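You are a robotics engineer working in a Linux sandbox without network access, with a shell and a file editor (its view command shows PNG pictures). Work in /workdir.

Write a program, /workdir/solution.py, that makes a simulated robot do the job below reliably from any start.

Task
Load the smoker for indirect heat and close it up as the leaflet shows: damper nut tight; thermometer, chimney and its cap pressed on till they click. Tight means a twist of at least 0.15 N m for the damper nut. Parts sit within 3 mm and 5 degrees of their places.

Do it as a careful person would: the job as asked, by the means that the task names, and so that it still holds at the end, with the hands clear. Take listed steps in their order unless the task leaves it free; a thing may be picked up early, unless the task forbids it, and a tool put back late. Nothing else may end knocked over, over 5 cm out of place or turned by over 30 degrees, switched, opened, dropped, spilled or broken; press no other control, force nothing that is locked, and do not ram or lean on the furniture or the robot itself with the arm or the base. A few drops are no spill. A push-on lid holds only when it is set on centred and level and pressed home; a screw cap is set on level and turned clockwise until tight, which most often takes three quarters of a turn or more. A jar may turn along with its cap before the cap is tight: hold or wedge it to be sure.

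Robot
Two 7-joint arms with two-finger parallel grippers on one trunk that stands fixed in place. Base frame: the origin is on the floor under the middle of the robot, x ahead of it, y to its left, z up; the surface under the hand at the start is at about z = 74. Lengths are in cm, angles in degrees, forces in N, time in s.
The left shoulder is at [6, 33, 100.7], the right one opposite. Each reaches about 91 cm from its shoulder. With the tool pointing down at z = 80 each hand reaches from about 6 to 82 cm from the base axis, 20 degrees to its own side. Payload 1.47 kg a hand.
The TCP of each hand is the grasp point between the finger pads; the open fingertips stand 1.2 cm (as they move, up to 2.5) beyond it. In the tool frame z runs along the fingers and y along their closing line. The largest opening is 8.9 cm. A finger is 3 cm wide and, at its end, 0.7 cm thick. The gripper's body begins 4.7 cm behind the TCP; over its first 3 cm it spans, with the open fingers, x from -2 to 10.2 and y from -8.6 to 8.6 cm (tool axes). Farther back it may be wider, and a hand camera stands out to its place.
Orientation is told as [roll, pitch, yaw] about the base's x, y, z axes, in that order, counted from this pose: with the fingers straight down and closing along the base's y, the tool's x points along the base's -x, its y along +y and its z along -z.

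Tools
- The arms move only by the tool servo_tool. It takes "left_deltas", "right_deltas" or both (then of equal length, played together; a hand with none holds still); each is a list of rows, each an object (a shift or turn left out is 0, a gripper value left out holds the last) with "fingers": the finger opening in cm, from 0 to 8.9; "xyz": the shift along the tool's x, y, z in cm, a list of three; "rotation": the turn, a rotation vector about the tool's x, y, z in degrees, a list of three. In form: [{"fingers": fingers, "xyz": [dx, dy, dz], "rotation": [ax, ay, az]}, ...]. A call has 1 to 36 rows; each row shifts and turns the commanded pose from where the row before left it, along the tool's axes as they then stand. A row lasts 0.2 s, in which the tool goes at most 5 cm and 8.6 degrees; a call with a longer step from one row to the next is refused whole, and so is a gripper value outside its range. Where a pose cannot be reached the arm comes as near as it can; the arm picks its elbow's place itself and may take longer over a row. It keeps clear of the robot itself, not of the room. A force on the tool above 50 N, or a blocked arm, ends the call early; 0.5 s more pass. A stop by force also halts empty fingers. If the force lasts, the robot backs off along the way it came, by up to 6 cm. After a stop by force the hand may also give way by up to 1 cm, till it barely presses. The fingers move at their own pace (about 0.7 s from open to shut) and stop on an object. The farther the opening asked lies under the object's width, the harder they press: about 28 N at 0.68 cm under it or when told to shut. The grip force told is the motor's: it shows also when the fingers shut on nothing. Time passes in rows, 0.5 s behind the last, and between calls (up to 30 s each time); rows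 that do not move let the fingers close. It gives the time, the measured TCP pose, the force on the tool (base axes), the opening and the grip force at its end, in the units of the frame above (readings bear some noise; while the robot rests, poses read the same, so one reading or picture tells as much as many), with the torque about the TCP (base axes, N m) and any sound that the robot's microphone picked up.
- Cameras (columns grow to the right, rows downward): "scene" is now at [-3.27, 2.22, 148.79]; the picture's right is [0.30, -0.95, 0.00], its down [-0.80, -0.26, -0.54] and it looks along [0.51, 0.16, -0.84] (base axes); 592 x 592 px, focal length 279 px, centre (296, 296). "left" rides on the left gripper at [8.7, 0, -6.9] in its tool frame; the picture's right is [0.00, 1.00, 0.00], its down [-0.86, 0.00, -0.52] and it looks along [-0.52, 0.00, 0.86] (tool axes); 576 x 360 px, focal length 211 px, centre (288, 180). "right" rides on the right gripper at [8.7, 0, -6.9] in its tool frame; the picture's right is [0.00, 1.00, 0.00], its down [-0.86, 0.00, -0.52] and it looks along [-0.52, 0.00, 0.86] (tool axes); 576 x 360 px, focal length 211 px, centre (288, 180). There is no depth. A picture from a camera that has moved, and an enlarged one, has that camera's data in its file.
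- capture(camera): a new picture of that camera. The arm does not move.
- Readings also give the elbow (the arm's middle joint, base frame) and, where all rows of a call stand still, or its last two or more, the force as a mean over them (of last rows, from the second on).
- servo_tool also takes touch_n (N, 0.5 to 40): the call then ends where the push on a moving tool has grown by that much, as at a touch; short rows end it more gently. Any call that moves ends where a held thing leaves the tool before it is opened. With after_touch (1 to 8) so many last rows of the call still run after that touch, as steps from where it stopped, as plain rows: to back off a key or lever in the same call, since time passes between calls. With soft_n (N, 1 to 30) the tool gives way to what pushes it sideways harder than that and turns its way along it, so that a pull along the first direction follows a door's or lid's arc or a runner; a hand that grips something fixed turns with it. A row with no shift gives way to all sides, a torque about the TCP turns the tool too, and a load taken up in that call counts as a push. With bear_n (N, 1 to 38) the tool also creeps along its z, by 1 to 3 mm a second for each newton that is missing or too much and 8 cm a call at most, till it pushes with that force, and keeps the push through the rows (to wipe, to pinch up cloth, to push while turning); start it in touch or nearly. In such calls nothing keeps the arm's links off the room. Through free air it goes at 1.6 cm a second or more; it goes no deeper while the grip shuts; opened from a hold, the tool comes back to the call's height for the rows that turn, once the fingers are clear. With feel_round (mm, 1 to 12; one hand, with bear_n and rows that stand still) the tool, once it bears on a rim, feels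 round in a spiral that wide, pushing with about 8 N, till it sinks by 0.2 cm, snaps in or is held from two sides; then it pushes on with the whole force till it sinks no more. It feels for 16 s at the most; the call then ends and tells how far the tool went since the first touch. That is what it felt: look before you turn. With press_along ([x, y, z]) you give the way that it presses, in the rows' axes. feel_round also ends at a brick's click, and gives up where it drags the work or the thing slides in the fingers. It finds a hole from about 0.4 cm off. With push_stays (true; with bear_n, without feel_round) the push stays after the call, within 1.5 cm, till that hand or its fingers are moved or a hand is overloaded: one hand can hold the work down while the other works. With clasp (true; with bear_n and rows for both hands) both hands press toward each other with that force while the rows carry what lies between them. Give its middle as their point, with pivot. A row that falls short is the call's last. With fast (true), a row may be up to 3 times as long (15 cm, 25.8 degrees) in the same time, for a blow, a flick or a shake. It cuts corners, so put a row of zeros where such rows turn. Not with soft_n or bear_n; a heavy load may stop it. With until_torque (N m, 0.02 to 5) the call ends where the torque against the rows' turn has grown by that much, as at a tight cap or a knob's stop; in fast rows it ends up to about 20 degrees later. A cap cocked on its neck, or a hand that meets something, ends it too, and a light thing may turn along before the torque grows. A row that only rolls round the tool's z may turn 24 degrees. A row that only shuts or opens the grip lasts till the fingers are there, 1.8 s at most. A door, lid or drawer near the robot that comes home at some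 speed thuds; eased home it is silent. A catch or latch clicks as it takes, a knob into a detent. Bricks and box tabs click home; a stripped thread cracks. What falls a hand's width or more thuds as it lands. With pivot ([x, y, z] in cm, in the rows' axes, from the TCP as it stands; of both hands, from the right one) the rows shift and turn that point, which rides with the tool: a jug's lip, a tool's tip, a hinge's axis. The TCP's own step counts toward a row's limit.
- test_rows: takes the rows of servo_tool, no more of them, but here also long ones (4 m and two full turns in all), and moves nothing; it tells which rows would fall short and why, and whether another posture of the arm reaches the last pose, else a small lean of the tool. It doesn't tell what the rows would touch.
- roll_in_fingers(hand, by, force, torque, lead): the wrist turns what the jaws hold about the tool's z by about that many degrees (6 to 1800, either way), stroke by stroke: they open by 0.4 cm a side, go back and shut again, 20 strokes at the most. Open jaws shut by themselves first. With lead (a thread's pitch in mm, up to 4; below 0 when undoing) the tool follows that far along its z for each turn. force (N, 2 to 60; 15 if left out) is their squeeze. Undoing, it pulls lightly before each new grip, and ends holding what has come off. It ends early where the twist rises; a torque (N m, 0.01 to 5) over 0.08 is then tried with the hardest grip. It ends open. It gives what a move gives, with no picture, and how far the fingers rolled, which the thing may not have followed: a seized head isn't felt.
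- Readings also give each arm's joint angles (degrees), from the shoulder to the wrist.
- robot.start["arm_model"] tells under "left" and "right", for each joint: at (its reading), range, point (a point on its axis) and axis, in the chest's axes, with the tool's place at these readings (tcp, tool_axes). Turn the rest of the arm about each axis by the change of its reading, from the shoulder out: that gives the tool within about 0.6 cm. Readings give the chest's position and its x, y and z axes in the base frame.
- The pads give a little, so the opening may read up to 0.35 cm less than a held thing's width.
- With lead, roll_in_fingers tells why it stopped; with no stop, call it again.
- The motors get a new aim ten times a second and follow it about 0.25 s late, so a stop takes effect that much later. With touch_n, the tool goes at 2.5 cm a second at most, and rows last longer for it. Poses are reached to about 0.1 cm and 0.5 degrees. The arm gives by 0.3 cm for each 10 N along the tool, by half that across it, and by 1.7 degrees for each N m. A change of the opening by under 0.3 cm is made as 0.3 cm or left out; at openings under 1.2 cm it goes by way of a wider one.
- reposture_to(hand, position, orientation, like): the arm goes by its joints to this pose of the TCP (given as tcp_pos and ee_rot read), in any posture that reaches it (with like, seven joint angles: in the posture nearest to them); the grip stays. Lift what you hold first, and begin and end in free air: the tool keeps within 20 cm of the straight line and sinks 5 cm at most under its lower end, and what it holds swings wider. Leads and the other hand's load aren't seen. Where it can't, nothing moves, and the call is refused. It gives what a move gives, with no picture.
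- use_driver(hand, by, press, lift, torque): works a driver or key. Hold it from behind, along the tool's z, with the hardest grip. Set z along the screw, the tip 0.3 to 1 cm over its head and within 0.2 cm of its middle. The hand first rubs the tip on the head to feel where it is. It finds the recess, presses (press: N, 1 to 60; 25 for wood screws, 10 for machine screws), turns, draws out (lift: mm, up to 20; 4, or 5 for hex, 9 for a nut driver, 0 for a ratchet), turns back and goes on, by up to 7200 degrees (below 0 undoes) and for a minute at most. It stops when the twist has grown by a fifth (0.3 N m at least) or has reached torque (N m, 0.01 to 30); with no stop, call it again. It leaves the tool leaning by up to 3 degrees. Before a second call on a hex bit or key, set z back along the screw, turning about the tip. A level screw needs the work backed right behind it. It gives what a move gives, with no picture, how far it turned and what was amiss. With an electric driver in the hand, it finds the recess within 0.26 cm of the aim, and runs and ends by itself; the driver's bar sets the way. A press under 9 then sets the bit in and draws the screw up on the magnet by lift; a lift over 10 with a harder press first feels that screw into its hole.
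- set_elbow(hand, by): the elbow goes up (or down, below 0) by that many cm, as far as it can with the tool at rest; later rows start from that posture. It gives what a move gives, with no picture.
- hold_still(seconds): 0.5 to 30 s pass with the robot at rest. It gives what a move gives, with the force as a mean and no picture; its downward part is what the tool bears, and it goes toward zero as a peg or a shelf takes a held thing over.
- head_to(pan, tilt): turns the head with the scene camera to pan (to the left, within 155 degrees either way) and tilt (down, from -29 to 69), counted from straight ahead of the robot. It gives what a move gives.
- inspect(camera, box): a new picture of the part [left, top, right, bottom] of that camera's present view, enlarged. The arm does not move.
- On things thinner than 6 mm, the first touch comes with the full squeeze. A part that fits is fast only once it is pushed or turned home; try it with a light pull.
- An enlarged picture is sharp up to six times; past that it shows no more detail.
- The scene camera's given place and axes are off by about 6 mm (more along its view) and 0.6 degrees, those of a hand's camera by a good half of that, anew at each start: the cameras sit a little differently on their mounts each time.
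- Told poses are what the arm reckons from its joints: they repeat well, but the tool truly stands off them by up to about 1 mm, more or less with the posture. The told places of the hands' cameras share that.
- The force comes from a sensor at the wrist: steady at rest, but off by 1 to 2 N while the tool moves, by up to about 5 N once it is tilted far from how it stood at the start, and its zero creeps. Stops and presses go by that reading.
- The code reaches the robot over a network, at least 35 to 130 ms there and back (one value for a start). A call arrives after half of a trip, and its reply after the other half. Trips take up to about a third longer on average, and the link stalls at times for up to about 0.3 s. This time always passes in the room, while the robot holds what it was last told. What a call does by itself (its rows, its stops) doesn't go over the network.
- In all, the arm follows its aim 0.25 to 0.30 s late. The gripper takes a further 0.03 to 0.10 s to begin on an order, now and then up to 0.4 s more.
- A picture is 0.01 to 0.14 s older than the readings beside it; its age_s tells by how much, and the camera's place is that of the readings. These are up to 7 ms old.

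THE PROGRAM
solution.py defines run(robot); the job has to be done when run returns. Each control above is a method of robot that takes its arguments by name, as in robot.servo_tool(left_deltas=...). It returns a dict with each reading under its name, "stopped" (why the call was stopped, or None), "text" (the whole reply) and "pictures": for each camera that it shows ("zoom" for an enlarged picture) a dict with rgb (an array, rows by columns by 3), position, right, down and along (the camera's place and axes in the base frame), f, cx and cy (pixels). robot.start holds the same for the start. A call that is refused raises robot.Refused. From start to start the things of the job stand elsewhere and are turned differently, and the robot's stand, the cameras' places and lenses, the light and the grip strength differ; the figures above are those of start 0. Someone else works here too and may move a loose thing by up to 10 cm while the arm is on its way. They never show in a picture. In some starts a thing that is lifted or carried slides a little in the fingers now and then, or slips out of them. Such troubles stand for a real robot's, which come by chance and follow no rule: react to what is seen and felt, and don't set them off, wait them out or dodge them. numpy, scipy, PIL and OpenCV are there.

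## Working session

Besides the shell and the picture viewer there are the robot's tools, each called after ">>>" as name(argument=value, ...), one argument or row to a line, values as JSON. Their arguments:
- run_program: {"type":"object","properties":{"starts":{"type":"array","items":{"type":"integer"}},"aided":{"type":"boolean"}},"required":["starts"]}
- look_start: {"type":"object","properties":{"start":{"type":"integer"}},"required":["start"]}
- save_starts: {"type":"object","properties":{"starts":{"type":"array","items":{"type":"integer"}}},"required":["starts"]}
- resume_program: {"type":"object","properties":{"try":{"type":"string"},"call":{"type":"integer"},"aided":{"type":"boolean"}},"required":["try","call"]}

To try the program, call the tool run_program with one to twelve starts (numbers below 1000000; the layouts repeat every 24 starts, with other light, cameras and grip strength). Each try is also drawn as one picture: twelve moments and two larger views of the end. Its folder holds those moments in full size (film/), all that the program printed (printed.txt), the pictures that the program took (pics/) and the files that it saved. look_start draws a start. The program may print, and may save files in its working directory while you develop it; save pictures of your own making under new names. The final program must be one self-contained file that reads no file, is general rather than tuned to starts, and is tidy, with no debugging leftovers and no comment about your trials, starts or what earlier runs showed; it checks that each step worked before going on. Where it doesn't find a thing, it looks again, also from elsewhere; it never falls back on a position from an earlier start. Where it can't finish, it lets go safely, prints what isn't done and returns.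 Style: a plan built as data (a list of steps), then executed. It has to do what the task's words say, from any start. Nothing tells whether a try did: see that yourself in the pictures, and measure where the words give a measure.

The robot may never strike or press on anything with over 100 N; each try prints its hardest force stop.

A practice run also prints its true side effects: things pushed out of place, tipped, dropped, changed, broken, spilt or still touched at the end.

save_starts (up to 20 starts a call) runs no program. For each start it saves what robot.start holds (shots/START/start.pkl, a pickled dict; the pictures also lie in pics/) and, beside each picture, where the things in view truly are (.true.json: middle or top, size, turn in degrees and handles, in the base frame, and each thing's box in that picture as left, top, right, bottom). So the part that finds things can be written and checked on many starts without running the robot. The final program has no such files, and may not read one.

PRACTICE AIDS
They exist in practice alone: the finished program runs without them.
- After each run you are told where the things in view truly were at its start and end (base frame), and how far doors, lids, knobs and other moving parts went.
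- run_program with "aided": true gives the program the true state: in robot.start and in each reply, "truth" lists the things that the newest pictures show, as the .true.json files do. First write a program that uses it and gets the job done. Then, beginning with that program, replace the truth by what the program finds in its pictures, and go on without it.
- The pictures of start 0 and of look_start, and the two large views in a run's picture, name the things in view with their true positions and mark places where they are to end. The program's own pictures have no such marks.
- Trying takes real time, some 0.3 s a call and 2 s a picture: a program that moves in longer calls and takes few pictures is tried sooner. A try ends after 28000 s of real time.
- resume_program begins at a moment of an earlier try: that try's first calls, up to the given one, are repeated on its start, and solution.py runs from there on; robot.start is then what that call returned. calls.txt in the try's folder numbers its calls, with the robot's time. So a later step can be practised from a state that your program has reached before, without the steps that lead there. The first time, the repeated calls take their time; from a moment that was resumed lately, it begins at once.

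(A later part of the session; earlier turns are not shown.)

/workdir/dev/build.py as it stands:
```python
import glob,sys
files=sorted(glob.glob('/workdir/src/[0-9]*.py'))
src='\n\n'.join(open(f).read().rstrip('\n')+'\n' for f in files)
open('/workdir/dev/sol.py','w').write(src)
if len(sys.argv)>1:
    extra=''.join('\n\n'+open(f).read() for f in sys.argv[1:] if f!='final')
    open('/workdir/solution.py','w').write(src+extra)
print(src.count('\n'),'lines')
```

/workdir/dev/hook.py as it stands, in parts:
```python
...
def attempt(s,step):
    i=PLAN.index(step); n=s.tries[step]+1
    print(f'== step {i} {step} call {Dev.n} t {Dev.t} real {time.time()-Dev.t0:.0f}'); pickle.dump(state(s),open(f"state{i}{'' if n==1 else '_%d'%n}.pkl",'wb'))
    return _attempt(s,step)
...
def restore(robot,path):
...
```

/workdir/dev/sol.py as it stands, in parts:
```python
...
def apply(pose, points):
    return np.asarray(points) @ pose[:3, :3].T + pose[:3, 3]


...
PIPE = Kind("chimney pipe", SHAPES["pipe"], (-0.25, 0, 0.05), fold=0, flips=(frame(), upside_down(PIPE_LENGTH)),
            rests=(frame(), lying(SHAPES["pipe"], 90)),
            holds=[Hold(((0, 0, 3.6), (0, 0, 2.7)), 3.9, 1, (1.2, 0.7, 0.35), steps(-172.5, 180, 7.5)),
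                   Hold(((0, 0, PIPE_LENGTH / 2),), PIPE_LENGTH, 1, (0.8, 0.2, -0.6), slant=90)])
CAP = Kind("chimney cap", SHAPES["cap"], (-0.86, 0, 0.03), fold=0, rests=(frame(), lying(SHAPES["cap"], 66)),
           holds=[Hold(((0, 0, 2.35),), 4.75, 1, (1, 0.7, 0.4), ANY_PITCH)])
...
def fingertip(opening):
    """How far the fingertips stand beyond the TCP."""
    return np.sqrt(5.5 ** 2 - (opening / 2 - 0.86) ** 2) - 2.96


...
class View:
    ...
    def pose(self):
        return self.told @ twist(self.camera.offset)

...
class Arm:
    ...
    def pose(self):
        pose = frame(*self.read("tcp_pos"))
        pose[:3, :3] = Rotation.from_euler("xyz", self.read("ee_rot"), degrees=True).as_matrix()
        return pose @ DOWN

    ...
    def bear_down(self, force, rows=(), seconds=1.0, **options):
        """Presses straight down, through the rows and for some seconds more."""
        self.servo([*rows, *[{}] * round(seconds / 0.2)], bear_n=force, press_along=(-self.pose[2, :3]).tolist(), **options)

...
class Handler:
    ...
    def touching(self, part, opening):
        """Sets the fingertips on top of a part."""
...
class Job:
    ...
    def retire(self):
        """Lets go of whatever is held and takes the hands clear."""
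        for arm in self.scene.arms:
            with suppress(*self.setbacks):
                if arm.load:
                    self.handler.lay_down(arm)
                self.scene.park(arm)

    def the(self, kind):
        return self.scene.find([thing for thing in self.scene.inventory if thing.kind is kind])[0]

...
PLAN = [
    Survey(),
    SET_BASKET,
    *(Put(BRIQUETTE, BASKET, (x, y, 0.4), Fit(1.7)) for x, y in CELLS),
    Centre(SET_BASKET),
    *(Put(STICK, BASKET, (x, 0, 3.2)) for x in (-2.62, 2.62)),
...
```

View /tmp/m.png

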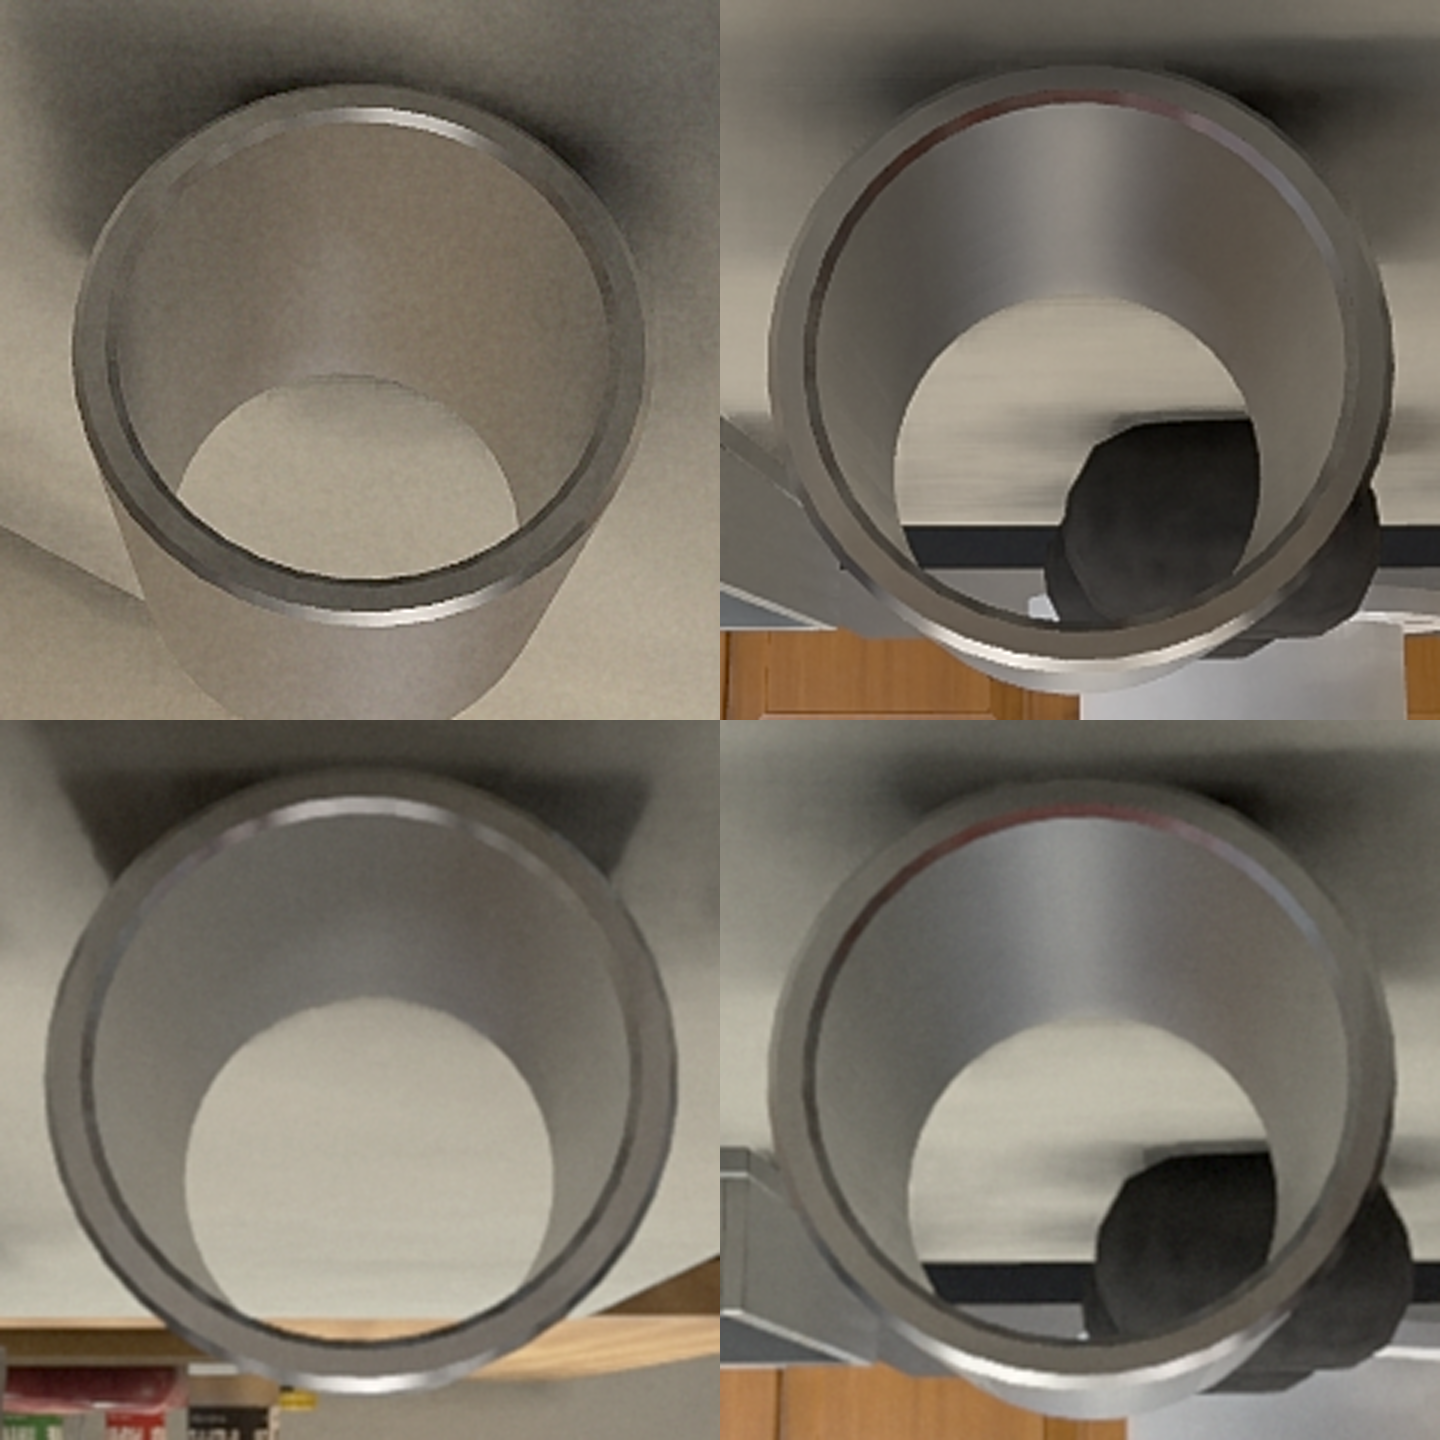

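```bash
cd /workdir; for r in 024_start29 025_start29 025_start53 025_start24 ; do echo "== $r"; awk '/step 2[0-9] put the chimney pipe/{f=1} f' runs/$r/log.txt | grep -E "touch_n|bear_n|== step|degrees off|PULL" | sed -E 's/ J\[[^]]*\] e[0-9]+//; s/ T\[[^]]*\]//' | cut -c1-260 | tail -28; done
```

```text
== 024_start29
== step 27 put the chimney pipe in its place call 64 t 111.5 real 177
   c80 145s l 3 {'touch_n': 4} p[65.35,20.96,79.81] r[-0.2,-14.7,-150.5] F[0.0,0.0,-0.1] w7.08 g0.0  
   c82 148s l 7 {'touch_n': 4} p[65.32,20.83,77.35] r[0.2,-15.3,-151.2] F[0.0,0.0,-0.1] w7.08 g0.0  
   c92 169s l 35 {'touch_n': 3} p[46.7,38.0,77.48] r[0.1,0.3,-134.9] F[-0.3,-0.3,0.7] w5.16 g22.7 row 33 (left hand): TOUCH 
   c111 197s l 12 {'touch_n': 4} p[44.84,39.22,79.63] r[-0.4,45.2,135.0] F[0.1,0.2,0.1] w5.68 g0.0  
   c113 199s l 7 {'touch_n': 4} p[44.78,39.27,77.16] r[0.1,44.9,135.3] F[-0.3,0.3,0.2] w5.68 g0.0  
   c122 212s l 8 {'touch_n': 3} p[53.98,3.34,98.6] r[-0.4,-45.0,60.8] F[0.6,0.0,0.2] w3.8 g24.1  
   c127 217s l 15 {'touch_n': 3} p[54.01,3.27,97.66] r[0.1,-45.3,60.4] F[-0.3,-0.1,0.6] w3.8 g23.7 row 7 (left hand): TOUCH 
   c128 236s l 5 {'bear_n': 6,'feel_round': 4} p[54.03,3.43,96.58] r[-0.2,-44.9,58.3] F[-3.7,-7.1,6.7] w3.77 g23.1  ['the left tool went since the first touch: [0.0,0.21,-0.01]']
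   c129 237s l 3 {'touch_n': 3} p[54.03,3.43,96.6] r[-0.2,-44.9,58.3] F[-0.1,-0.5,1.1] w3.77 g22.6 row 3 (left hand): TOUCH 
chimney pipe: 0.18 cm and 0.4 degrees off its place
== step 28 press the chimney pipe home call 143 t 249.2 real 405
   c147 258s l 15 {'touch_n': 2.5} p[54.6,4.33,99.47] r[0.0,0.3,119.4] F[-0.1,0.1,0.4] w2.52 g0.4 row 11 (left hand): TOUCH 
   c148 260s l 5 {'bear_n': 16} p[54.67,4.24,99.41] r[-0.3,0.5,119.4] F[-3.4,2.1,15.9] w2.55 g1.3  
   c149 262s l 5 {'bear_n': 26} p[54.55,4.14,99.22] r[0.1,0.4,119.5] F[-7.5,2.7,24.9] w2.67 g4.1  ['heard: snap']
== step 29 put the chimney cap in its place call 154 t 266.0 real 432
   c178 313s r 12 {'touch_n': 4} p[73.87,-19.38,80.17] r[0.2,15.2,-158.6] F[0.7,0.5,-0.1] w6.61 g0.1  
   c180 316s r 7 {'touch_n': 4} p[73.86,-19.36,77.6] r[-0.4,14.8,-158.8] F[0.8,0.6,-0.3] w6.61 g0.1  
   c192 331s r 8 {'touch_n': 3} p[54.31,4.12,101.35] r[0.2,14.9,-164.3] F[1.0,0.4,-0.4] w4.76 g26.2  
   c194 335s r 13 {'touch_n': 3} p[54.29,4.2,99.73] r[-0.3,14.9,-164.9] F[0.2,1.2,0.8] w4.76 g26.2 row 13 (right hand): TOUCH 
chimney cap: 0.12 cm and 0.0 degrees off its place
== step 30 press the chimney cap home call 200 t 338.9 real 534
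   c207 363s l 15 {'touch_n': 2.5} p[54.65,4.34,102.1] r[-0.3,0.1,105.8] F[0.0,0.0,1.0] w0.0 g21.8 row 12 (left hand): TOUCH 
   c208 365s l 5 {'bear_n': 16} p[54.65,4.33,101.97] r[-0.8,0.3,105.8] F[-3.0,3.5,16.4] w0.0 g22.2  ['heard: snap']
   c217 375s l 5 {'touch_n': 4} p[54.55,4.24,99.71] r[-0.1,0.2,105.3] F[-0.4,0.1,0.1] w5.92 g0.0  
   c219 378s l 7 {'touch_n': 4} p[54.53,4.26,99.73] r[0.4,0.1,105.3] F[-1.3,0.6,0.2] w4.81 g25.3 row 4 (left hand): TOUCH 
PULL left 0.7017834423809126
== 025_start29
   c125 207s l 8 {'touch_n': 3} p[53.22,4.03,98.77] r[0.2,45.0,-164.1] F[0.2,0.0,0.0] w3.77 g22.4  
   c127 211s l 15 {'touch_n': 3} p[53.22,3.92,97.18] r[-0.4,45.0,-164.5] F[0.6,-0.3,1.3] w3.77 g22.4 row 13 (left hand): TOUCH 
   c128 228s l 5 {'bear_n': 6,'feel_round': 4} p[53.46,4.07,97.06] r[-0.2,45.3,-166.6] F[-1.9,0.7,6.5] w3.77 g22.8  ['the left tool went since the first touch: [0.27,0.11,-0.1]']
   c129 229s l 4 {'touch_n': 3} p[53.49,4.09,97.11] r[-0.3,45.0,-166.7] F[-1.3,-0.3,2.5] w3.77 g22.9 row 3 (left hand): TOUCH 
   c134 235s l 13 {'touch_n': 3} p[53.29,4.03,98.36] r[-0.3,43.9,-164.9] F[0.2,0.1,1.0] w3.77 g22.4 row 6 (left hand): TOUCH 
   c135 239s l 5 {'bear_n': 6,'feel_round': 4} p[53.33,3.94,97.13] r[0.0,44.3,-164.1] F[0.0,0.2,1.9] w3.77 g22.6 row 5 (left hand): it sank and bears again,or is held from two sides; the commanded pose is now the measured one ['the left tool went since the fir
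   c136 240s l 3 {'touch_n': 3} p[53.31,3.93,97.12] r[0.0,44.3,-164.1] F[0.0,0.6,2.1] w3.77 g22.9 row 3 (left hand): TOUCH 
chimney pipe: 0.23 cm and 0.2 degrees off its place
== step 28 press the chimney pipe home call 148 t 252.3 real 469
   c152 261s l 15 {'touch_n': 2.5} p[54.37,4.21,99.46] r[-0.2,0.3,-93.1] F[0.0,-0.2,0.9] w2.49 g0.4 row 11 (left hand): TOUCH 
   c153 262s l 5 {'bear_n': 16} p[54.44,4.18,99.42] r[0.1,0.1,-93.1] F[-3.2,1.7,15.5] w2.52 g1.2  
   c154 264s l 5 {'bear_n': 26} p[54.48,4.22,99.31] r[0.2,0.1,-93.1] F[-6.0,5.7,25.7] w2.61 g3.8  ['heard: snap']
== step 29 put the chimney cap in its place call 157 t 268.4 real 495
   c181 316s r 12 {'touch_n': 4} p[73.79,-19.39,80.02] r[-0.4,15.4,-158.2] F[0.7,0.3,-0.3] w6.61 g0.1  
   c183 318s r 6 {'touch_n': 4} p[73.91,-19.47,77.67] r[0.0,14.8,-158.0] F[0.8,0.4,-0.5] w6.61 g0.1  
   c193 332s r 8 {'touch_n': 3} p[54.23,4.23,101.4] r[0.2,15.1,-164.6] F[0.9,0.7,-0.3] w4.81 g26.5  
   c195 335s r 13 {'touch_n': 3} p[54.18,4.21,100.43] r[0.1,14.6,-165.1] F[0.2,0.1,-0.2] w4.81 g26.9 row 10 (right hand): TOUCH 
   c196 338s r 5 {'bear_n': 6,'feel_round': 4} p[54.1,4.19,99.67] r[-0.4,15.0,-165.1] F[0.8,0.8,0.3] w4.81 g26.7 row 5 (right hand): it sank and bears again,or is held from two sides; the commanded pose is now the measured one ['the right tool went since the f
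   c197 339s r 2 {'touch_n': 3} p[54.11,4.18,99.67] r[-0.4,15.0,-165.1] F[0.7,0.7,0.4] w4.81 g26.0 row 2 (right hand): TOUCH 
chimney cap: 0.08 cm and 0.0 degrees off its place
== step 30 press the chimney cap home call 201 t 343.6 real 612
   c208 366s l 14 {'touch_n': 2.5} p[54.4,4.32,101.95] r[0.1,0.0,105.1] F[0.0,-0.1,0.7] w0.0 g22.7 row 12 (left hand): TOUCH 
   c209 368s l 5 {'bear_n': 16} p[54.43,4.3,101.94] r[-0.3,0.4,105.1] F[-5.8,3.4,16.8] w0.0 g22.1  
   c210 370s l 5 {'bear_n': 26} p[54.43,4.29,101.94] r[-0.6,0.8,105.1] F[-5.4,3.2,25.4] w0.0 g21.6  
   c211 371s l 5 {'bear_n': 36} p[54.44,4.28,101.93] r[-0.9,1.0,105.2] F[-9.3,6.2,35.7] w0.0 g21.5  
   c219 382s l 5 {'touch_n': 4} p[54.39,4.42,99.75] r[-0.2,0.1,105.1] F[0.4,0.1,0.0] w5.92 g0.0  
   c221 386s l 7 {'touch_n': 4} p[54.45,4.38,100.44] r[-0.1,-0.1,105.1] F[-0.3,0.0,-0.1] w4.81 g25.4  
PULL left 0.0707106781186633
== 025_start53
== step 27 put the chimney pipe in its place call 64 t 108.4 real 192
   c80 135s l 12 {'touch_n': 4} p[65.95,19.78,80.03] r[15.2,-8.7,116.8] F[0.4,0.4,0.0] w5.68 g0.0  
   c82 138s l 7 {'touch_n': 4} p[66.01,19.79,77.47] r[15.2,-8.7,116.8] F[0.0,0.1,-0.3] w5.68 g0.0  
   c95 158s l 35 {'touch_n': 3} p[47.62,38.14,77.56] r[0.2,-7.5,-179.9] F[0.2,-0.1,0.0] w3.77 g22.6 row 33 (left hand): TOUCH 
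   c114 184s l 12 {'touch_n': 4} p[48.69,38.05,79.45] r[0.1,-45.0,179.9] F[0.3,0.3,-0.2] w5.68 g0.1  
   c116 187s l 7 {'touch_n': 4} p[48.59,38.16,77.06] r[0.1,-44.9,-179.6] F[0.4,0.2,-0.5] w5.68 g0.0  
   c125 198s l 8 {'touch_n': 3} p[53.31,3.97,98.54] r[0.2,45.2,-164.7] F[0.2,0.3,-0.5] w3.77 g22.7  
   c127 202s l 15 {'touch_n': 3} p[53.34,3.96,96.57] r[0.0,45.2,-164.8] F[-0.3,0.2,0.2] w3.77 g22.7 row 15 (left hand): TOUCH 
chimney pipe: 0.07 cm and 0.0 degrees off its place
== step 28 press the chimney pipe home call 131 t 206.2 real 362
   c135 214s l 14 {'touch_n': 2.5} p[54.61,4.36,99.55] r[0.3,-0.3,-165.0] F[0.5,0.0,0.8] w2.52 g0.0 row 11 (left hand): TOUCH 
   c136 216s l 5 {'bear_n': 16} p[54.7,4.29,99.49] r[0.5,0.1,-165.0] F[-2.3,2.1,16.5] w2.55 g1.1  
   c137 217s l 5 {'bear_n': 26} p[54.66,4.22,99.4] r[0.2,0.3,-164.9] F[-6.0,4.0,26.2] w2.64 g3.7  ['heard: snap']
== step 29 put the chimney cap in its place call 140 t 222.0 real 387
   c164 268s r 12 {'touch_n': 4} p[73.76,-19.2,80.02] r[-0.1,14.8,175.5] F[0.2,-0.8,-0.1] w6.61 g0.0  
   c166 270s r 7 {'touch_n': 4} p[73.82,-19.32,77.48] r[-0.1,14.8,175.9] F[0.1,-0.7,-0.1] w6.61 g0.1  
   c178 285s r 9 {'touch_n': 3} p[54.25,4.33,101.33] r[0.1,14.9,-179.4] F[0.3,-0.9,-0.2] w4.73 g26.3  
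   c180 289s r 13 {'touch_n': 3} p[54.27,4.3,99.52] r[0.0,14.9,-180.0] F[0.1,-1.0,0.5] w4.73 g26.0 row 13 (right hand): TOUCH 
chimney cap: 0.05 cm and 0.0 degrees off its place
== step 30 press the chimney cap home call 184 t 292.8 real 491
   c191 315s l 14 {'touch_n': 2.5} p[54.66,4.36,102.05] r[-0.1,-0.1,105.1] F[0.2,0.2,0.8] w0.0 g22.8 row 12 (left hand): TOUCH 
   c192 317s l 5 {'bear_n': 16} p[54.67,4.36,102.04] r[-0.4,0.3,105.1] F[-5.4,3.3,16.1] w0.0 g21.7  
   c193 319s l 5 {'bear_n': 26} p[54.7,4.35,102.04] r[-0.6,0.6,105.1] F[-8.9,5.6,25.4] w0.0 g22.1  
   c194 320s l 5 {'bear_n': 36} p[54.69,4.35,102.03] r[-0.9,0.9,105.1] F[-10.6,7.5,36.1] w0.0 g22.0  
   c202 331s l 5 {'touch_n': 4} p[54.66,4.34,99.72] r[-0.4,-0.1,105.0] F[0.5,0.2,-0.5] w5.92 g0.0  
   c204 334s l 7 {'touch_n': 4} p[54.71,4.33,100.34] r[-0.2,0.0,105.0] F[-2.4,-1.3,-1.4] w4.76 g24.8  
PULL left 0.12806248474866105
== 025_start24
== step 27 put the chimney pipe in its place call 62 t 109.2 real 194
   c78 142s l 12 {'touch_n': 4} p[74.15,45.23,79.61] r[-0.2,45.0,143.5] F[1.0,-1.3,-1.4] w5.64 g0.0  
   c82 147s l 6 {'touch_n': 4} p[74.05,45.28,77.19] r[-0.2,45.0,144.0] F[1.3,-1.2,-1.6] w5.64 g0.1  
   c94 163s l 9 {'touch_n': 3} p[53.97,3.13,98.55] r[-0.1,-44.9,60.4] F[-0.1,0.0,-0.3] w3.88 g26.6  
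   c96 167s l 15 {'touch_n': 3} p[53.98,3.07,96.49] r[0.3,-45.2,60.1] F[0.4,-0.3,0.5] w3.88 g26.3 row 15 (left hand): TOUCH 
chimney pipe: 0.05 cm and 0.0 degrees off its place
== step 28 press the chimney pipe home call 100 t 170.9 real 287
   c105 180s l 15 {'touch_n': 2.5} p[54.58,4.17,99.54] r[0.1,0.0,60.1] F[-0.1,0.3,1.0] w2.52 g0.1 row 12 (left hand): TOUCH 
   c106 182s l 5 {'bear_n': 16} p[54.64,4.15,99.5] r[-0.4,0.0,60.1] F[-3.1,2.2,16.3] w2.6 g3.0  
   c107 183s l 5 {'bear_n': 26} p[54.66,4.18,99.43] r[-0.2,0.0,60.1] F[-0.3,0.5,0.8] w2.52 g1.1 row 3 (left hand): the held thing left the tool; the commanded pose is now the measured one ['heard: snap']
== step 29 put the chimney cap in its place call 109 t 185.8 real 308
   c133 228s r 12 {'touch_n': 4} p[65.31,-10.88,81.0] r[-0.1,0.0,84.9] F[-0.2,0.0,0.0] w6.6 g0.0  
   c135 231s r 7 {'touch_n': 4} p[65.32,-10.86,78.57] r[0.0,0.0,84.9] F[-0.2,0.3,0.2] w6.6 g0.1  
   c145 243s r 9 {'touch_n': 3} p[54.61,4.13,101.54] r[-0.2,-0.1,90.1] F[-0.1,0.0,-0.2] w4.76 g25.5  
   c147 247s r 13 {'touch_n': 3} p[54.6,4.2,99.8] r[-0.1,-0.2,90.6] F[0.1,0.9,0.9] w4.76 g25.5 row 13 (right hand): TOUCH 
chimney cap: 0.06 cm and 0.0 degrees off its place
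== step 30 press the chimney cap home call 151 t 250.8 real 404
   c158 272s l 15 {'touch_n': 2.5} p[54.69,4.14,102.04] r[0.1,0.0,105.4] F[-0.1,0.7,0.8] w0.0 g23.0 row 12 (left hand): TOUCH 
   c159 273s l 5 {'bear_n': 16} p[54.72,4.13,102.03] r[-0.2,0.4,105.4] F[-4.8,3.5,16.5] w0.0 g22.0  
   c160 275s l 5 {'bear_n': 26} p[54.73,4.12,102.03] r[-0.4,0.7,105.4] F[-8.5,5.4,25.9] w0.0 g21.9  
   c161 277s l 5 {'bear_n': 36} p[54.74,4.13,102.02] r[-0.6,1.0,105.3] F[-11.3,6.4,35.8] w0.0 g21.4  
   c172 291s l 5 {'touch_n': 4} p[54.66,4.09,99.71] r[0.1,-0.1,105.3] F[0.4,0.4,0.1] w5.92 g0.0  
   c174 294s l 7 {'touch_n': 4} p[54.65,4.13,100.38] r[0.1,-0.1,105.3] F[0.3,0.6,-0.4] w4.72 g24.4  
PULL left 0.07280109889280681
```

```bash
cd /workdir/dev; cat > e5.py <<'E'
def experiment(robot):
    job=restore(robot,'/workdir/runs/024_start29/state28.pkl'); h=job.handler
    pipe=job.the(PIPE)
    def height(t,o):
        with h.touching(t,o) as arm:
            z0=arm.pose[2,3]; arm.bear_down(3); z=apply(arm.pose,[0,0,fingertip(arm.opening)])[2]
            print('HEIGHT',t.kind.name,arm.name,z0,arm.pose[2,3],z)
        return z
    a=height(pipe,2.5)
    job.attempt(PLAN[29]); cap=job.the(CAP)
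    b=height(cap,0); print('DIFF',b-a)
    with h.touching(cap,0) as arm:
        for f in (3,5,7,9,11,13,15,18,21,24,27,30): arm.bear_down(f)
    job.retire()
E
python build.py hook.py e5.py; sed -n 140,146p ../runs/024_start29/calls.txt; cat ../src/50_planning.py
```

```text
2262 lines
140 249.4 s inspect
141 249.5 s inspect
142 250.2 s capture
143 250.3 s capture
144 250.6 s test_rows
145 253.7 s servo_tool
146 255.1 s servo_tool
# ---------------------------------------------------------------------------------------- planning

MAX_TILT = 70                     # of the tool near the bench
CRUISING = TABLE + 11.5           # over the top of every loose thing
HEAD_ROOM = 2.5                   # the hand comes straight down to a part, and leaves it, from at least this height


class Relief:
    """The height of the things that stand about (the bench is the first): coarsely, or finely close to a point."""

    def __init__(self, things, close_to=None):
        middle, half, self.cell = ((55, 10), 90, 0.5) if close_to is None else (close_to[:2], 32, 0.1)
        self.bench, self.low = things[0], np.array(middle) - half
        self.heights = np.full((int(2 * half / self.cell),) * 2, TABLE, np.float32)
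        self.widened = {}
        for thing in [*things[1:], Thing(SURROUNDINGS, self.bench.pose), Thing(PILLARS, frame())]:
            shape = thing.kind.hollow or thing.kind.shape
            for solid, planes in zip(shape.solids, shape.planes):
                self.add(apply(thing.pose, solid), planes @ inverse(thing.pose))

    def add(self, solid, planes):
        cells = (solid[:, :2] - self.low) / self.cell
        first = np.maximum(cells.min(0).round().astype(int), 0)
        last = np.minimum(cells.max(0).round().astype(int) + 1, len(self.heights))
        if np.all(last > first):
            inside = np.zeros(last - first, np.uint8)
            cv2.fillConvexPoly(inside, cv2.convexHull(((cells - first)[:, ::-1] * 16).round().astype(np.int32)), 1, shift=4)
            index = np.argwhere(inside) + first
            roof = planes[planes[:, 2] > 0.15]
            tops = (-((self.low + self.cell * index) @ roof[:, :2].T + roof[:, 3]) / roof[:, 2]).min(1)
            self.heights[tuple(index.T)] = np.maximum(self.heights[tuple(index.T)], np.minimum(tops, solid[:, 2].max()))

    def depth(self, x, y, z, margin):
        """For each row of points, how far the deepest lies under the top of what stands within the margin of it."""
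        size = 2 * round(margin / self.cell) + 1
        if size not in self.widened:
            self.widened[size] = cv2.dilate(self.heights, cv2.getStructuringElement(cv2.MORPH_ELLIPSE, (size, size)))
        i, j = (np.clip((c - np.float32(low)) / self.cell + 0.5, 0, len(self.heights) - 1).astype(np.int32)
                for c, low in zip((x, y), self.low))
        return (self.widened[size][i, j] - z).max(1)

    def lift(self, poses, points, margin):
        """How far each pose would have to rise for the points to clear everything, with a margin sideways."""
        return np.concatenate([[]] + [self.depth(*spread_out(poses[first:first + 200], points), margin)
                                      for first in range(0, len(poses), 200)])

    def arm_lift(self, arm, poses):
        x, y, z = arm.links(poses)
        return self.depth(x, y, np.where(x > 21, z, np.inf), 6) + 5

    def hand_lift(self, poses, opening, margin):
        fingers, hand = finger_points(round(opening, 1))
        return np.maximum(self.lift(poses, fingers, margin) + 0.1, self.lift(poses, hand, margin + 0.4) + 0.5)


def shelf_room(bench, poses, points):
    """How far the points keep from the shelf and the leaflet at each of the poses."""
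    x, y, z = spread_out(inverse(bench.pose) @ poses, points)
    return np.max([21.9 + 0.31 * np.maximum(z - 19, 0) - x, np.abs(y) - 22.4, 15.5 - z], axis=0).min(1)


def sweep_poses(arm, start, end):
    """Poses from start to end; the tool turns the way that the last joint allows."""
    yaws = [arm.heading(pose)[0] for pose in (start, end)]
    leans = [motion_of(pose @ DOWN @ frame(yaw=-yaw)) for pose, yaw in zip((start, end), yaws)]
    change = leans[1] - leans[0]
    count = int(max(length(change[:3]) / 2.5, np.hypot(length(change[3:]), yaws[1] - yaws[0]) / 7.5)) + 1
    return [twist(leans[0] + share * change) @ frame(yaw=yaws[0] + share * (yaws[1] - yaws[0])) @ DOWN
            for share in np.linspace(0, 1, count + 1)]


def route(arm, relief, start, end, opening, load=None):
    """Poses that lead from start to end over everything known; None if there are none.

    load holds the points of what the hand carries, in the tool frame. Where it can, a long way also clears
    whatever may have been put in it unseen. Where the shelf is in the way the hand first draws back to a line,
    and the less room there is, the closer together the poses lie.
    """
    points = np.vstack([hand_points(opening), *([] if load is None else [load[::2]])])
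    ends = np.array([start, end])
    allowed, room = max(1.15, *arm.strain(ends) + 0.05), shelf_room(relief.bench, ends, points).min() - 0.1
    cautions = [(2, CRUISING), (2, 0), (1, 0), (0.5, 0)][0 if length((end - start)[:2, 3]) > 6 else 1:]
    for (margin, floor), (line, aside) in product(cautions, [(99, 0), *product((14, 8, 4, 0, -6, -12), (0, 12, -12))]):
        backs = [min(relief.bench.pose[0, 3] + line - pose[0, 3], 0) for pose in (start, end)]
        if line < 99 and not any(backs):
            continue
        stops = [start, *(frame(back, aside * (back < 0)) @ pose for back, pose in zip(backs, (start, end))), end]
        poses = np.array([pose for a, b in zip(stops, stops[1:]) if max(gap(a, b)) > 1e-3
                          for pose in sweep_poses(arm, a, b)] or [end])
        high = poses.copy()
        high[:, 2, 3] += np.maximum(floor - spread_out(poses, points)[2].min(1), 0)
        spare = (arm.strain(high) < 1) & (shelf_room(relief.bench, high, points) > 3)
        needed = poses[:, 2, 3] + np.maximum(relief.lift(poses, points, margin) + 0.75 * margin, relief.arm_lift(arm, poses))
        needed[[0, -1]] = np.maximum(needed[[0, -1]], poses[[0, -1], 2, 3])
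        needed = np.maximum(maximum_filter1d(needed, 3), spare * high[:, 2, 3])
        poses[:, 2, 3] = np.maximum(poses[:, 2, 3], np.minimum(np.maximum.accumulate(needed),
                                                              np.maximum.accumulate(needed[::-1])[::-1]))
        least = 0.8 * margin if margin > 0.5 else min(0.4, room)
        if arm.strain(poses).max() < allowed and shelf_room(relief.bench, poses, points).min() > least:
            poses = pace(start, [*poses, end], 1.4 * margin, 4 * margin)
            if shelf_room(relief.bench, np.array(poses), points).min() > least:
                return poses
    return None


@lru_cache
def grips_of(hold):
    """The tool poses of a hold, in the part's frame, as it closes and as it carries; and their costs."""
    grips = []
    for (i, point), (j, depth), pitch, roll, spin, side in product(enumerate(hold.points), enumerate(hold.depths),
                                                                   hold.pitches, hold.rolls, hold.spins, hold.sides):
        if side * pitch >= 0 and (pitch or not side):
            square = frame(*point, spin) @ DOWN @ turn(x=hold.slant) @ turn(y=pitch)
            inward = frame(side, 0, depth - fingertip(hold.width))
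            closing = square @ turn(x=roll) @ inward
            cost = 0.2 * i + 0.4 * j ** 2 + min(abs(pitch), 60) / 40 + abs(roll) / (5 if hold.squares else 12) + abs(side)
            cost += hold.price
            grips.append((closing, square @ inward if hold.squares else closing, cost))
    return [np.array(column) for column in zip(*grips)]


def touches_of(kind, opening):
    """The tool poses, in a part's frame, that set the fingertips on the middle of its top; and their costs.

    A tool that leans meets a blunt top with the lowest edge of its fingertips.
    """
    poses, costs = [], []
    for pitch, roll, spin in product(LEANS, (0,) if opening else steps(-24, 24, 8), (0, 90)):
        lean = frame(*kind.shape.middle[:2], kind.shape.corners[:, 2].max(), spin) @ DOWN @ turn(y=pitch) @ turn(x=roll)
        poses.append(lean @ frame(*np.sign(lean[2, :2].round(2)) * (1.35, 0.6) * (kind is not CAP), -fingertip(opening)))
        costs.append(abs(pitch) / 30 + abs(roll) / 20)
    return np.array(poses), np.array(costs)


class Transfer(NamedTuple):
    cost: float
    arm: Arm
    part: Thing
    origin: np.ndarray            # where it lies
    hold: Hold
    grip: np.ndarray              # the tool in the part's frame as it closes
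    carry: np.ndarray             # and as it carries the part
    opening: float                # of the fingers on their way down to the part
    goal: np.ndarray              # the part's pose at the end, as the grip suits it
    drop: float


def release_opening(width):
    return max(width + 0.55, 1.4)


def ease(arms, relief, poses, opening):
    """For each arm, what the poses cost it; infinity where they are out of the question."""
    above = raised(poses, HEAD_ROOM)
    strain = np.array([np.where(relief.arm_lift(arm, poses) > 0, 9, np.maximum(arm.strain(poses), arm.strain(above) - 0.1))
                       for arm in arms])
    room, fine = np.zeros(len(poses)), strain.min(0) < 1
    room[fine] = np.minimum(*(shelf_room(relief.bench, tried[fine], hand_points(opening)) for tried in (poses, above)))
    cost = np.interp(room, (0.6, 1.2, 3), (4.5, 2, 0)) + (tilt_of(poses @ DOWN) / 40) ** 2 + 2 * strain ** 2
    return np.where((strain < 1) & (room > 0.6), cost, np.inf)


class Site:
    """A part among the other things, as the gripper has to fit round it at a spot."""

    def __init__(self, arms, things, part, spot):
        self.arms, self.things, self.part, self.spot = arms, things, part, spot
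        others = [thing for thing in things if thing is not part]
        self.coarse, self.fine = Relief(others), Relief(others, spot)

    @cached_property
    def with_part(self):
        return Relief(self.things, self.spot)

    def pick_costs(self, poses, width):
        """What it costs each arm to grip at the poses, and how wide to open for it."""
        costs, opening = np.full((len(self.arms), len(poses)), np.inf), np.zeros(len(poses))
        left = np.flatnonzero(tilt_of(poses @ DOWN) <= MAX_TILT)
        eased = costs.copy()
        eased[:, left] = ease(self.arms, self.coarse, poses[left], min(width + 1.8, 8.8))
        left = np.flatnonzero(np.isfinite(eased.min(0)))
        left = left[self.fine.hand_lift(poses[left], width, 0.1) <= 0]
        for room, margin, price in ((0.9, 0.5, 0), (0.6, 0.3, 0.5), (1.3, 0.3, 0.7), (0.35, 0.1, 1.5), (0.9, 0.1, 1.5)):
            wide = min(max(width + 2 * room, 1.3), 8.8)
            clear = self.with_part.hand_lift(poses[left], wide, margin) <= 0
            costs[:, left[clear]], opening[left[clear]] = eased[:, left[clear]] + price, wide
            left = left[~clear]
        return costs, opening

    def place_costs(self, poses, width, max_tilt):
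        """What it costs each arm to let go at the poses, and from how much higher it has to do that."""
        price, drop = np.full(len(poses), np.inf), np.zeros(len(poses))
        left = np.flatnonzero(tilt_of(poses @ DOWN) <= max_tilt)
        left = left[np.min([arm.strain(poses[left]) for arm in self.arms], axis=0) < 1.1]
        for margin, extra in ((0.1, 2), (0.3, 0.5), (0.5, 0)):
            lift = np.maximum(*(self.fine.hand_lift(poses[left], wide, margin) for wide in (width, release_opening(width))))
            left, lift = left[lift <= self.part.kind.may_drop], np.maximum(lift[lift <= self.part.kind.may_drop], 0)
            better = extra + 2.5 * lift < price[left]
            price[left[better]], drop[left[better]] = (extra + 2.5 * lift)[better], lift[better]
        costs, left = np.tile(price, (len(self.arms), 1)), np.flatnonzero(np.isfinite(price))
        lifted = poses[left]
        lifted[:, 2, 3] += drop[left]
        costs[:, left] += ease(self.arms, self.coarse, lifted, release_opening(width))
        return costs, drop


def transfers(arms, part, goals, things, max_tilt):
    """The ways to take a part from where it lies to one of the goal poses, which lie at one spot."""
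    here, there = Site(arms, things, part, part.middle), Site(arms, things, part, goals[0][:3, 3])
    found = []
    for hold in part.kind.holds:
        closing, carrying, costs = grips_of(hold)
        closing, carrying = (part.kind.symmetries[None] @ poses[:, None] for poses in (closing, carrying))
        pick, opening = here.pick_costs(part.pose @ closing.reshape(-1, 4, 4), hold.width)
        pick, opening = pick.reshape(len(arms), len(costs), -1), opening.reshape(len(costs), -1)
        useful = np.flatnonzero(np.isfinite(pick).any(axis=(0, 2)))
        for goal in goals if len(useful) else ():
            place, drop = there.place_costs(goal @ carrying[useful].reshape(-1, 4, 4), hold.width, max_tilt)
            place, drop = place.reshape(len(arms), len(useful), -1), drop.reshape(len(useful), -1)
            place += abs(tilt_of(goal) - tilt_of(goals[0])) / 4
            for (a, arm), (u, g) in product(enumerate(arms), enumerate(useful)):
                if np.isfinite(pick[a, g].min() + place[a, u].min()):
                    turns = arm.heading(part.pose @ closing[g])[0][:, None] - arm.heading(goal @ carrying[g])[0]
                    pairs = pick[a, g, :, None] + place[a, u] + np.abs(turns) / 300
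                    i, j = np.unravel_index(pairs.argmin(), pairs.shape)
                    found.append(Transfer(costs[g] + pairs[i, j], arm, part, part.pose, hold, closing[g, i], carrying[g, i],
                                          opening[g, i], goal @ carrying[g, j] @ inverse(carrying[g, i]), drop[u, j]))
    return found


def tipped(kind, goal):
    """A goal, and the poses in which the part may be let go over it when the fingers find no room."""
    pivot = frame(*kind.shape.middle)
    leans = [turn(**{axis: sign * kind.may_tip}) for axis, sign in product("xy", BOTH) if kind.may_tip]
    return [goal] + [goal @ pivot @ lean @ inverse(pivot) for lean in leans]


def ease_of_picking(arms, part, things):
    """What the best grip on a part costs."""
    site, best = Site(arms, things, part, part.middle), np.inf
    for hold in part.kind.holds:
        poses = part.pose @ part.kind.symmetries[None] @ grips_of(hold)[0][:, None]
        best = min(best, site.pick_costs(poses.reshape(-1, 4, 4), hold.width)[0].min())
    return best


def looking_at(point, distance, heading, elevation):
    """The tool pose whose camera looks at a point, from a heading and down by an elevation."""
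    tool = frame(yaw=heading) @ turn(y=elevation - 58.8) @ DOWN
    camera = tool @ CAMERA_MOUNT
    return frame(*(point - distance * camera[:3, 2] - camera[:3, 3])) @ tool
```

>>> resume_program(
  try="024_start29",
  call=143,
  aided=true,
)

```text
start 29: the program ran to its end; ended at 396 s after 81 calls; force stops 0; side effects: none; picture: runs/026_start29/film.png
truly, at the start (base frame, cm): smoker firebox middle [50.5, 10.6, 80.1], turned -90.0 degrees; charcoal basket middle [30.8, 50.4, 77.0], turned 2.0 degrees; charcoal briquette middle [28.0, 36.3, 75.4], turned -81.0 degrees; charcoal briquette middle [29.8, 28.8, 75.4], turned 138.0 degrees; charcoal briquette middle [29.6, 19.4, 75.4], turned -98.0 degrees; charcoal briquette middle [34.7, 36.0, 75.4], turned -169.0 degrees; charcoal briquette middle [37.2, 29.3, 75.4], turned -90.0 degrees; hickory stick middle [29.5, 10.7, 75.2], turned 14.0 degrees; hickory stick middle [35.5, 17.5, 75.2], turned -10.0 degrees; heat baffle middle [37.4, -4.9, 77.2], turned 1.0 degrees; drip pan middle [31.7, -25.7, 76.1], turned 1.0 degrees; cooking grate middle [49.5, -22.0, 75.9], turned -92.0 degrees; peppered brisket piece middle [29.5, -8.6, 76.0], turned 13.0 degrees; smoker lid middle [51.6, 45.9, 79.2], turned -91.0 degrees; vent damper middle [73.4, 15.6, 74.4], turned 111.0 degrees; grease cup middle [68.6, 38.7, 76.2], turned -6.0 degrees
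truly, at the end (base frame, cm): smoker firebox middle [50.5, 10.6, 80.1], turned -90.0 degrees; charcoal basket middle [30.8, 50.4, 77.0], turned 2.0 degrees; charcoal briquette middle [28.0, 36.3, 75.4], turned -81.0 degrees; charcoal briquette middle [29.8, 28.8, 75.4], turned 138.0 degrees; charcoal briquette middle [29.6, 19.4, 75.4], turned -98.0 degrees; charcoal briquette middle [34.7, 36.0, 75.4], turned -169.0 degrees; charcoal briquette middle [37.2, 29.3, 75.4], turned -90.0 degrees; hickory stick middle [29.5, 10.7, 75.2], turned 14.0 degrees; hickory stick middle [35.5, 17.5, 75.2], turned -10.0 degrees; heat baffle middle [37.4, -4.9, 77.2], turned 1.0 degrees; drip pan middle [31.7, -25.7, 76.1], turned 1.0 degrees; cooking grate middle [49.5, -22.0, 75.9], turned -92.0 degrees; peppered brisket piece middle [29.5, -8.6, 76.0], turned 13.0 degrees; smoker lid middle [50.5, 13.1, 90.7], turned -90.0 degrees; vent damper middle [73.4, 15.6, 74.4], turned 111.0 degrees; grease cup middle [68.6, 38.7, 76.2], turned -6.0 degrees
```

```bash
cd /workdir; grep -E "touch_n|bear_n|== step|degrees off|HEIGHT|DIFF|Error|END" runs/026_start29/log.txt | sed -E 's/ J\[[^]]*\] e[0-9]+//; s/ T\[[^]]*\]//' | cut -c1-220
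```

```text
   c148 259s l 15 {'touch_n': 2.5} p[54.66,4.35,99.48] r[0.3,0.3,119.3] F[0.1,0.1,0.7] w2.52 g0.0 row 11 (left hand): TOUCH 
   c149 261s l 5 {'bear_n': 3} p[54.67,4.33,99.47] r[0.2,0.3,119.3] F[-0.4,0.5,3.3] w2.52 g0.1  
HEIGHT chimney pipe left 99.48 99.47 96.94461474288563
== step 29 put the chimney cap in its place call 151 t 263.7 real 20
   c169 303s r 12 {'touch_n': 4} p[73.82,-19.25,80.05] r[0.2,15.1,179.4] F[0.7,0.5,-0.3] w6.61 g0.1  
   c171 305s r 7 {'touch_n': 4} p[73.81,-19.3,77.52] r[-0.3,14.9,179.3] F[0.7,0.3,-0.5] w6.61 g0.1  
   c182 320s r 9 {'touch_n': 3} p[54.32,4.32,101.36] r[0.1,15.2,-179.2] F[0.7,0.5,-0.6] w4.76 g25.7  
   c184 323s r 13 {'touch_n': 3} p[54.33,4.3,99.8] r[-0.1,15.0,-179.5] F[0.3,0.5,0.3] w4.76 g25.5 row 13 (right hand): TOUCH 
chimney cap: 0.06 cm and 0.0 degrees off its place
   c198 353s l 14 {'touch_n': 2.5} p[54.62,4.29,102.21] r[0.2,-0.1,105.3] F[-0.1,-0.3,0.6] w0.0 g21.2 row 11 (left hand): TOUCH ['heard: snap']
   c199 355s l 5 {'bear_n': 3} p[54.61,4.26,102.2] r[0.0,0.0,105.3] F[-0.5,0.2,3.6] w0.0 g21.7  
HEIGHT chimney cap left 102.21 102.2 99.72765244116322
DIFF 2.7830376982775817
   c206 365s l 14 {'touch_n': 2.5} p[54.63,4.41,102.22] r[0.1,0.0,105.2] F[0.0,0.1,0.7] w0.0 g21.1 row 11 (left hand): TOUCH 
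   c207 366s l 5 {'bear_n': 3} p[54.66,4.37,102.21] r[0.0,0.1,105.2] F[-0.3,0.2,3.3] w0.0 g22.1  
   c208 368s l 5 {'bear_n': 5} p[54.68,4.34,102.19] r[0.0,0.1,105.2] F[-0.3,0.4,4.5] w0.0 g21.9  
   c209 370s l 5 {'bear_n': 7} p[54.66,4.37,102.19] r[-0.1,0.2,105.2] F[-0.4,0.4,6.3] w0.0 g21.8  
   c210 371s l 5 {'bear_n': 9} p[54.65,4.34,102.18] r[-0.2,0.3,105.3] F[-0.3,0.5,8.6] w0.0 g21.9  
   c211 373s l 5 {'bear_n': 11} p[54.66,4.32,102.17] r[-0.3,0.4,105.3] F[-0.7,0.0,11.4] w0.0 g21.8  
   c212 375s l 5 {'bear_n': 13} p[54.73,4.3,102.16] r[-0.3,0.4,105.2] F[-1.0,0.4,12.8] w0.0 g21.6  
   c213 376s l 5 {'bear_n': 15} p[54.69,4.25,102.16] r[-0.5,0.5,105.2] F[-0.7,0.3,15.2] w0.0 g22.1  
   c214 378s l 5 {'bear_n': 18} p[54.69,4.27,102.09] r[-0.5,0.4,105.3] F[-2.3,2.4,18.2] w0.0 g22.2  ['heard: snap']
   c215 380s l 5 {'bear_n': 21} p[54.69,4.28,102.09] r[-0.6,0.5,105.3] F[-3.2,3.1,21.0] w0.0 g22.4  
   c216 381s l 5 {'bear_n': 24} p[54.69,4.28,102.09] r[-0.6,0.5,105.3] F[-4.1,3.9,24.1] w0.0 g22.0  
   c217 383s l 5 {'bear_n': 27} p[54.69,4.28,102.09] r[-0.7,0.5,105.3] F[-5.3,4.7,26.9] w0.0 g22.2  
   c218 385s l 5 {'bear_n': 30} p[54.69,4.28,102.08] r[-0.8,0.6,105.3] F[-6.6,5.7,31.2] w0.0 g21.9  
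END calls 224 t 396.0 real 220
```

```bash
cd /workdir; for r in 026_start29 024_start29 025_start29 025_start53 025_start24; do echo $r;  awk '/press the chimney pipe|^   c14[5-9]/{f=1} f' runs/$r/log.txt | grep -E "touch_n': 2.5|snap" | sed -E 's/ T\[[^]]*\]//' | cut -c1-200; done
```

```text
026_start29
   c148 259s l 15 {'touch_n': 2.5} p[54.66,4.35,99.48] r[0.3,0.3,119.3] F[0.1,0.1,0.7] w2.52 g0.0 J[0,21,37,90,-12,73,-22] e127 row 11 (left hand): TOUCH 
   c198 353s l 14 {'touch_n': 2.5} p[54.62,4.29,102.21] r[0.2,-0.1,105.3] F[-0.1,-0.3,0.6] w0.0 g21.2 J[2,21,36,85,-12,78,-36] e127 row 11 (left hand): TOUCH ['heard: snap']
   c206 365s l 14 {'touch_n': 2.5} p[54.63,4.41,102.22] r[0.1,0.0,105.2] F[0.0,0.1,0.7] w0.0 g21.1 J[2,20,36,86,-12,78,-37] e127 row 11 (left hand): TOUCH 
   c214 378s l 5 {'bear_n': 18} p[54.69,4.27,102.09] r[-0.5,0.4,105.3] F[-2.3,2.4,18.2] w0.0 g22.2 J[2,20,36,86,-12,77,-37] e127  ['heard: snap']
024_start29
   c147 258s l 15 {'touch_n': 2.5} p[54.6,4.33,99.47] r[0.0,0.3,119.4] F[-0.1,0.1,0.4] w2.52 g0.4 J[-1,21,38,90,-13,73,-22] e127 row 11 (left hand): TOUCH 
   c149 262s l 5 {'bear_n': 26} p[54.55,4.14,99.22] r[0.1,0.4,119.5] F[-7.5,2.7,24.9] w2.67 g4.1 J[0,21,38,90,-13,73,-21] e126  ['heard: snap']
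   c207 363s l 15 {'touch_n': 2.5} p[54.65,4.34,102.1] r[-0.3,0.1,105.8] F[0.0,0.0,1.0] w0.0 g21.8 J[-2,21,41,86,-14,78,-35] e127 row 12 (left hand): TOUCH 
   c208 365s l 5 {'bear_n': 16} p[54.65,4.33,101.97] r[-0.8,0.3,105.8] F[-3.0,3.5,16.4] w0.0 g22.2 J[-2,21,41,87,-14,77,-34] e127  ['heard: snap']
025_start29
   c152 261s l 15 {'touch_n': 2.5} p[54.37,4.21,99.46] r[-0.2,0.3,-93.1] F[0.0,-0.2,0.9] w2.49 g0.4 J[19,18,15,90,-5,73,121] e127 row 11 (left hand): TOUCH 
   c154 264s l 5 {'bear_n': 26} p[54.48,4.22,99.31] r[0.2,0.1,-93.1] F[-6.0,5.7,25.7] w2.61 g3.8 J[19,18,14,90,-5,72,121] e127  ['heard: snap']
   c208 366s l 14 {'touch_n': 2.5} p[54.4,4.32,101.95] r[0.1,0.0,105.1] F[0.0,-0.1,0.7] w0.0 g22.7 J[26,17,5,87,-1,76,-43] e127 row 12 (left hand): TOUCH 
025_start53
   c135 214s l 14 {'touch_n': 2.5} p[54.61,4.36,99.55] r[0.3,-0.3,-165.0] F[0.5,0.0,0.8] w2.52 g0.0 J[12,19,23,90,-7,73,50] e127 row 11 (left hand): TOUCH 
   c137 217s l 5 {'bear_n': 26} p[54.66,4.22,99.4] r[0.2,0.3,-164.9] F[-6.0,4.0,26.2] w2.64 g3.7 J[12,19,22,90,-8,72,51] e127  ['heard: snap']
   c191 315s l 14 {'touch_n': 2.5} p[54.66,4.36,102.05] r[-0.1,-0.1,105.1] F[0.2,0.2,0.8] w0.0 g22.8 J[36,17,-7,86,2,77,-46] e127 row 12 (left hand): TOUCH 
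025_start24
   c105 180s l 15 {'touch_n': 2.5} p[54.58,4.17,99.54] r[0.1,0.0,60.1] F[-0.1,0.3,1.0] w2.52 g0.1 J[29,18,2,90,0,73,-89] e127 row 12 (left hand): TOUCH 
   c107 183s l 5 {'bear_n': 26} p[54.66,4.18,99.43] r[-0.2,0.0,60.1] F[-0.3,0.5,0.8] w2.52 g1.1 J[29,18,2,90,-1,72,-89] e127 row 3 (left hand): the held thing left the tool; the commanded pose is now 
   c158 272s l 15 {'touch_n': 2.5} p[54.69,4.14,102.04] r[0.1,0.0,105.4] F[-0.1,0.7,0.8] w0.0 g23.0 J[43,18,-15,86,5,77,-47] e127 row 12 (left hand): TOUCH 
```

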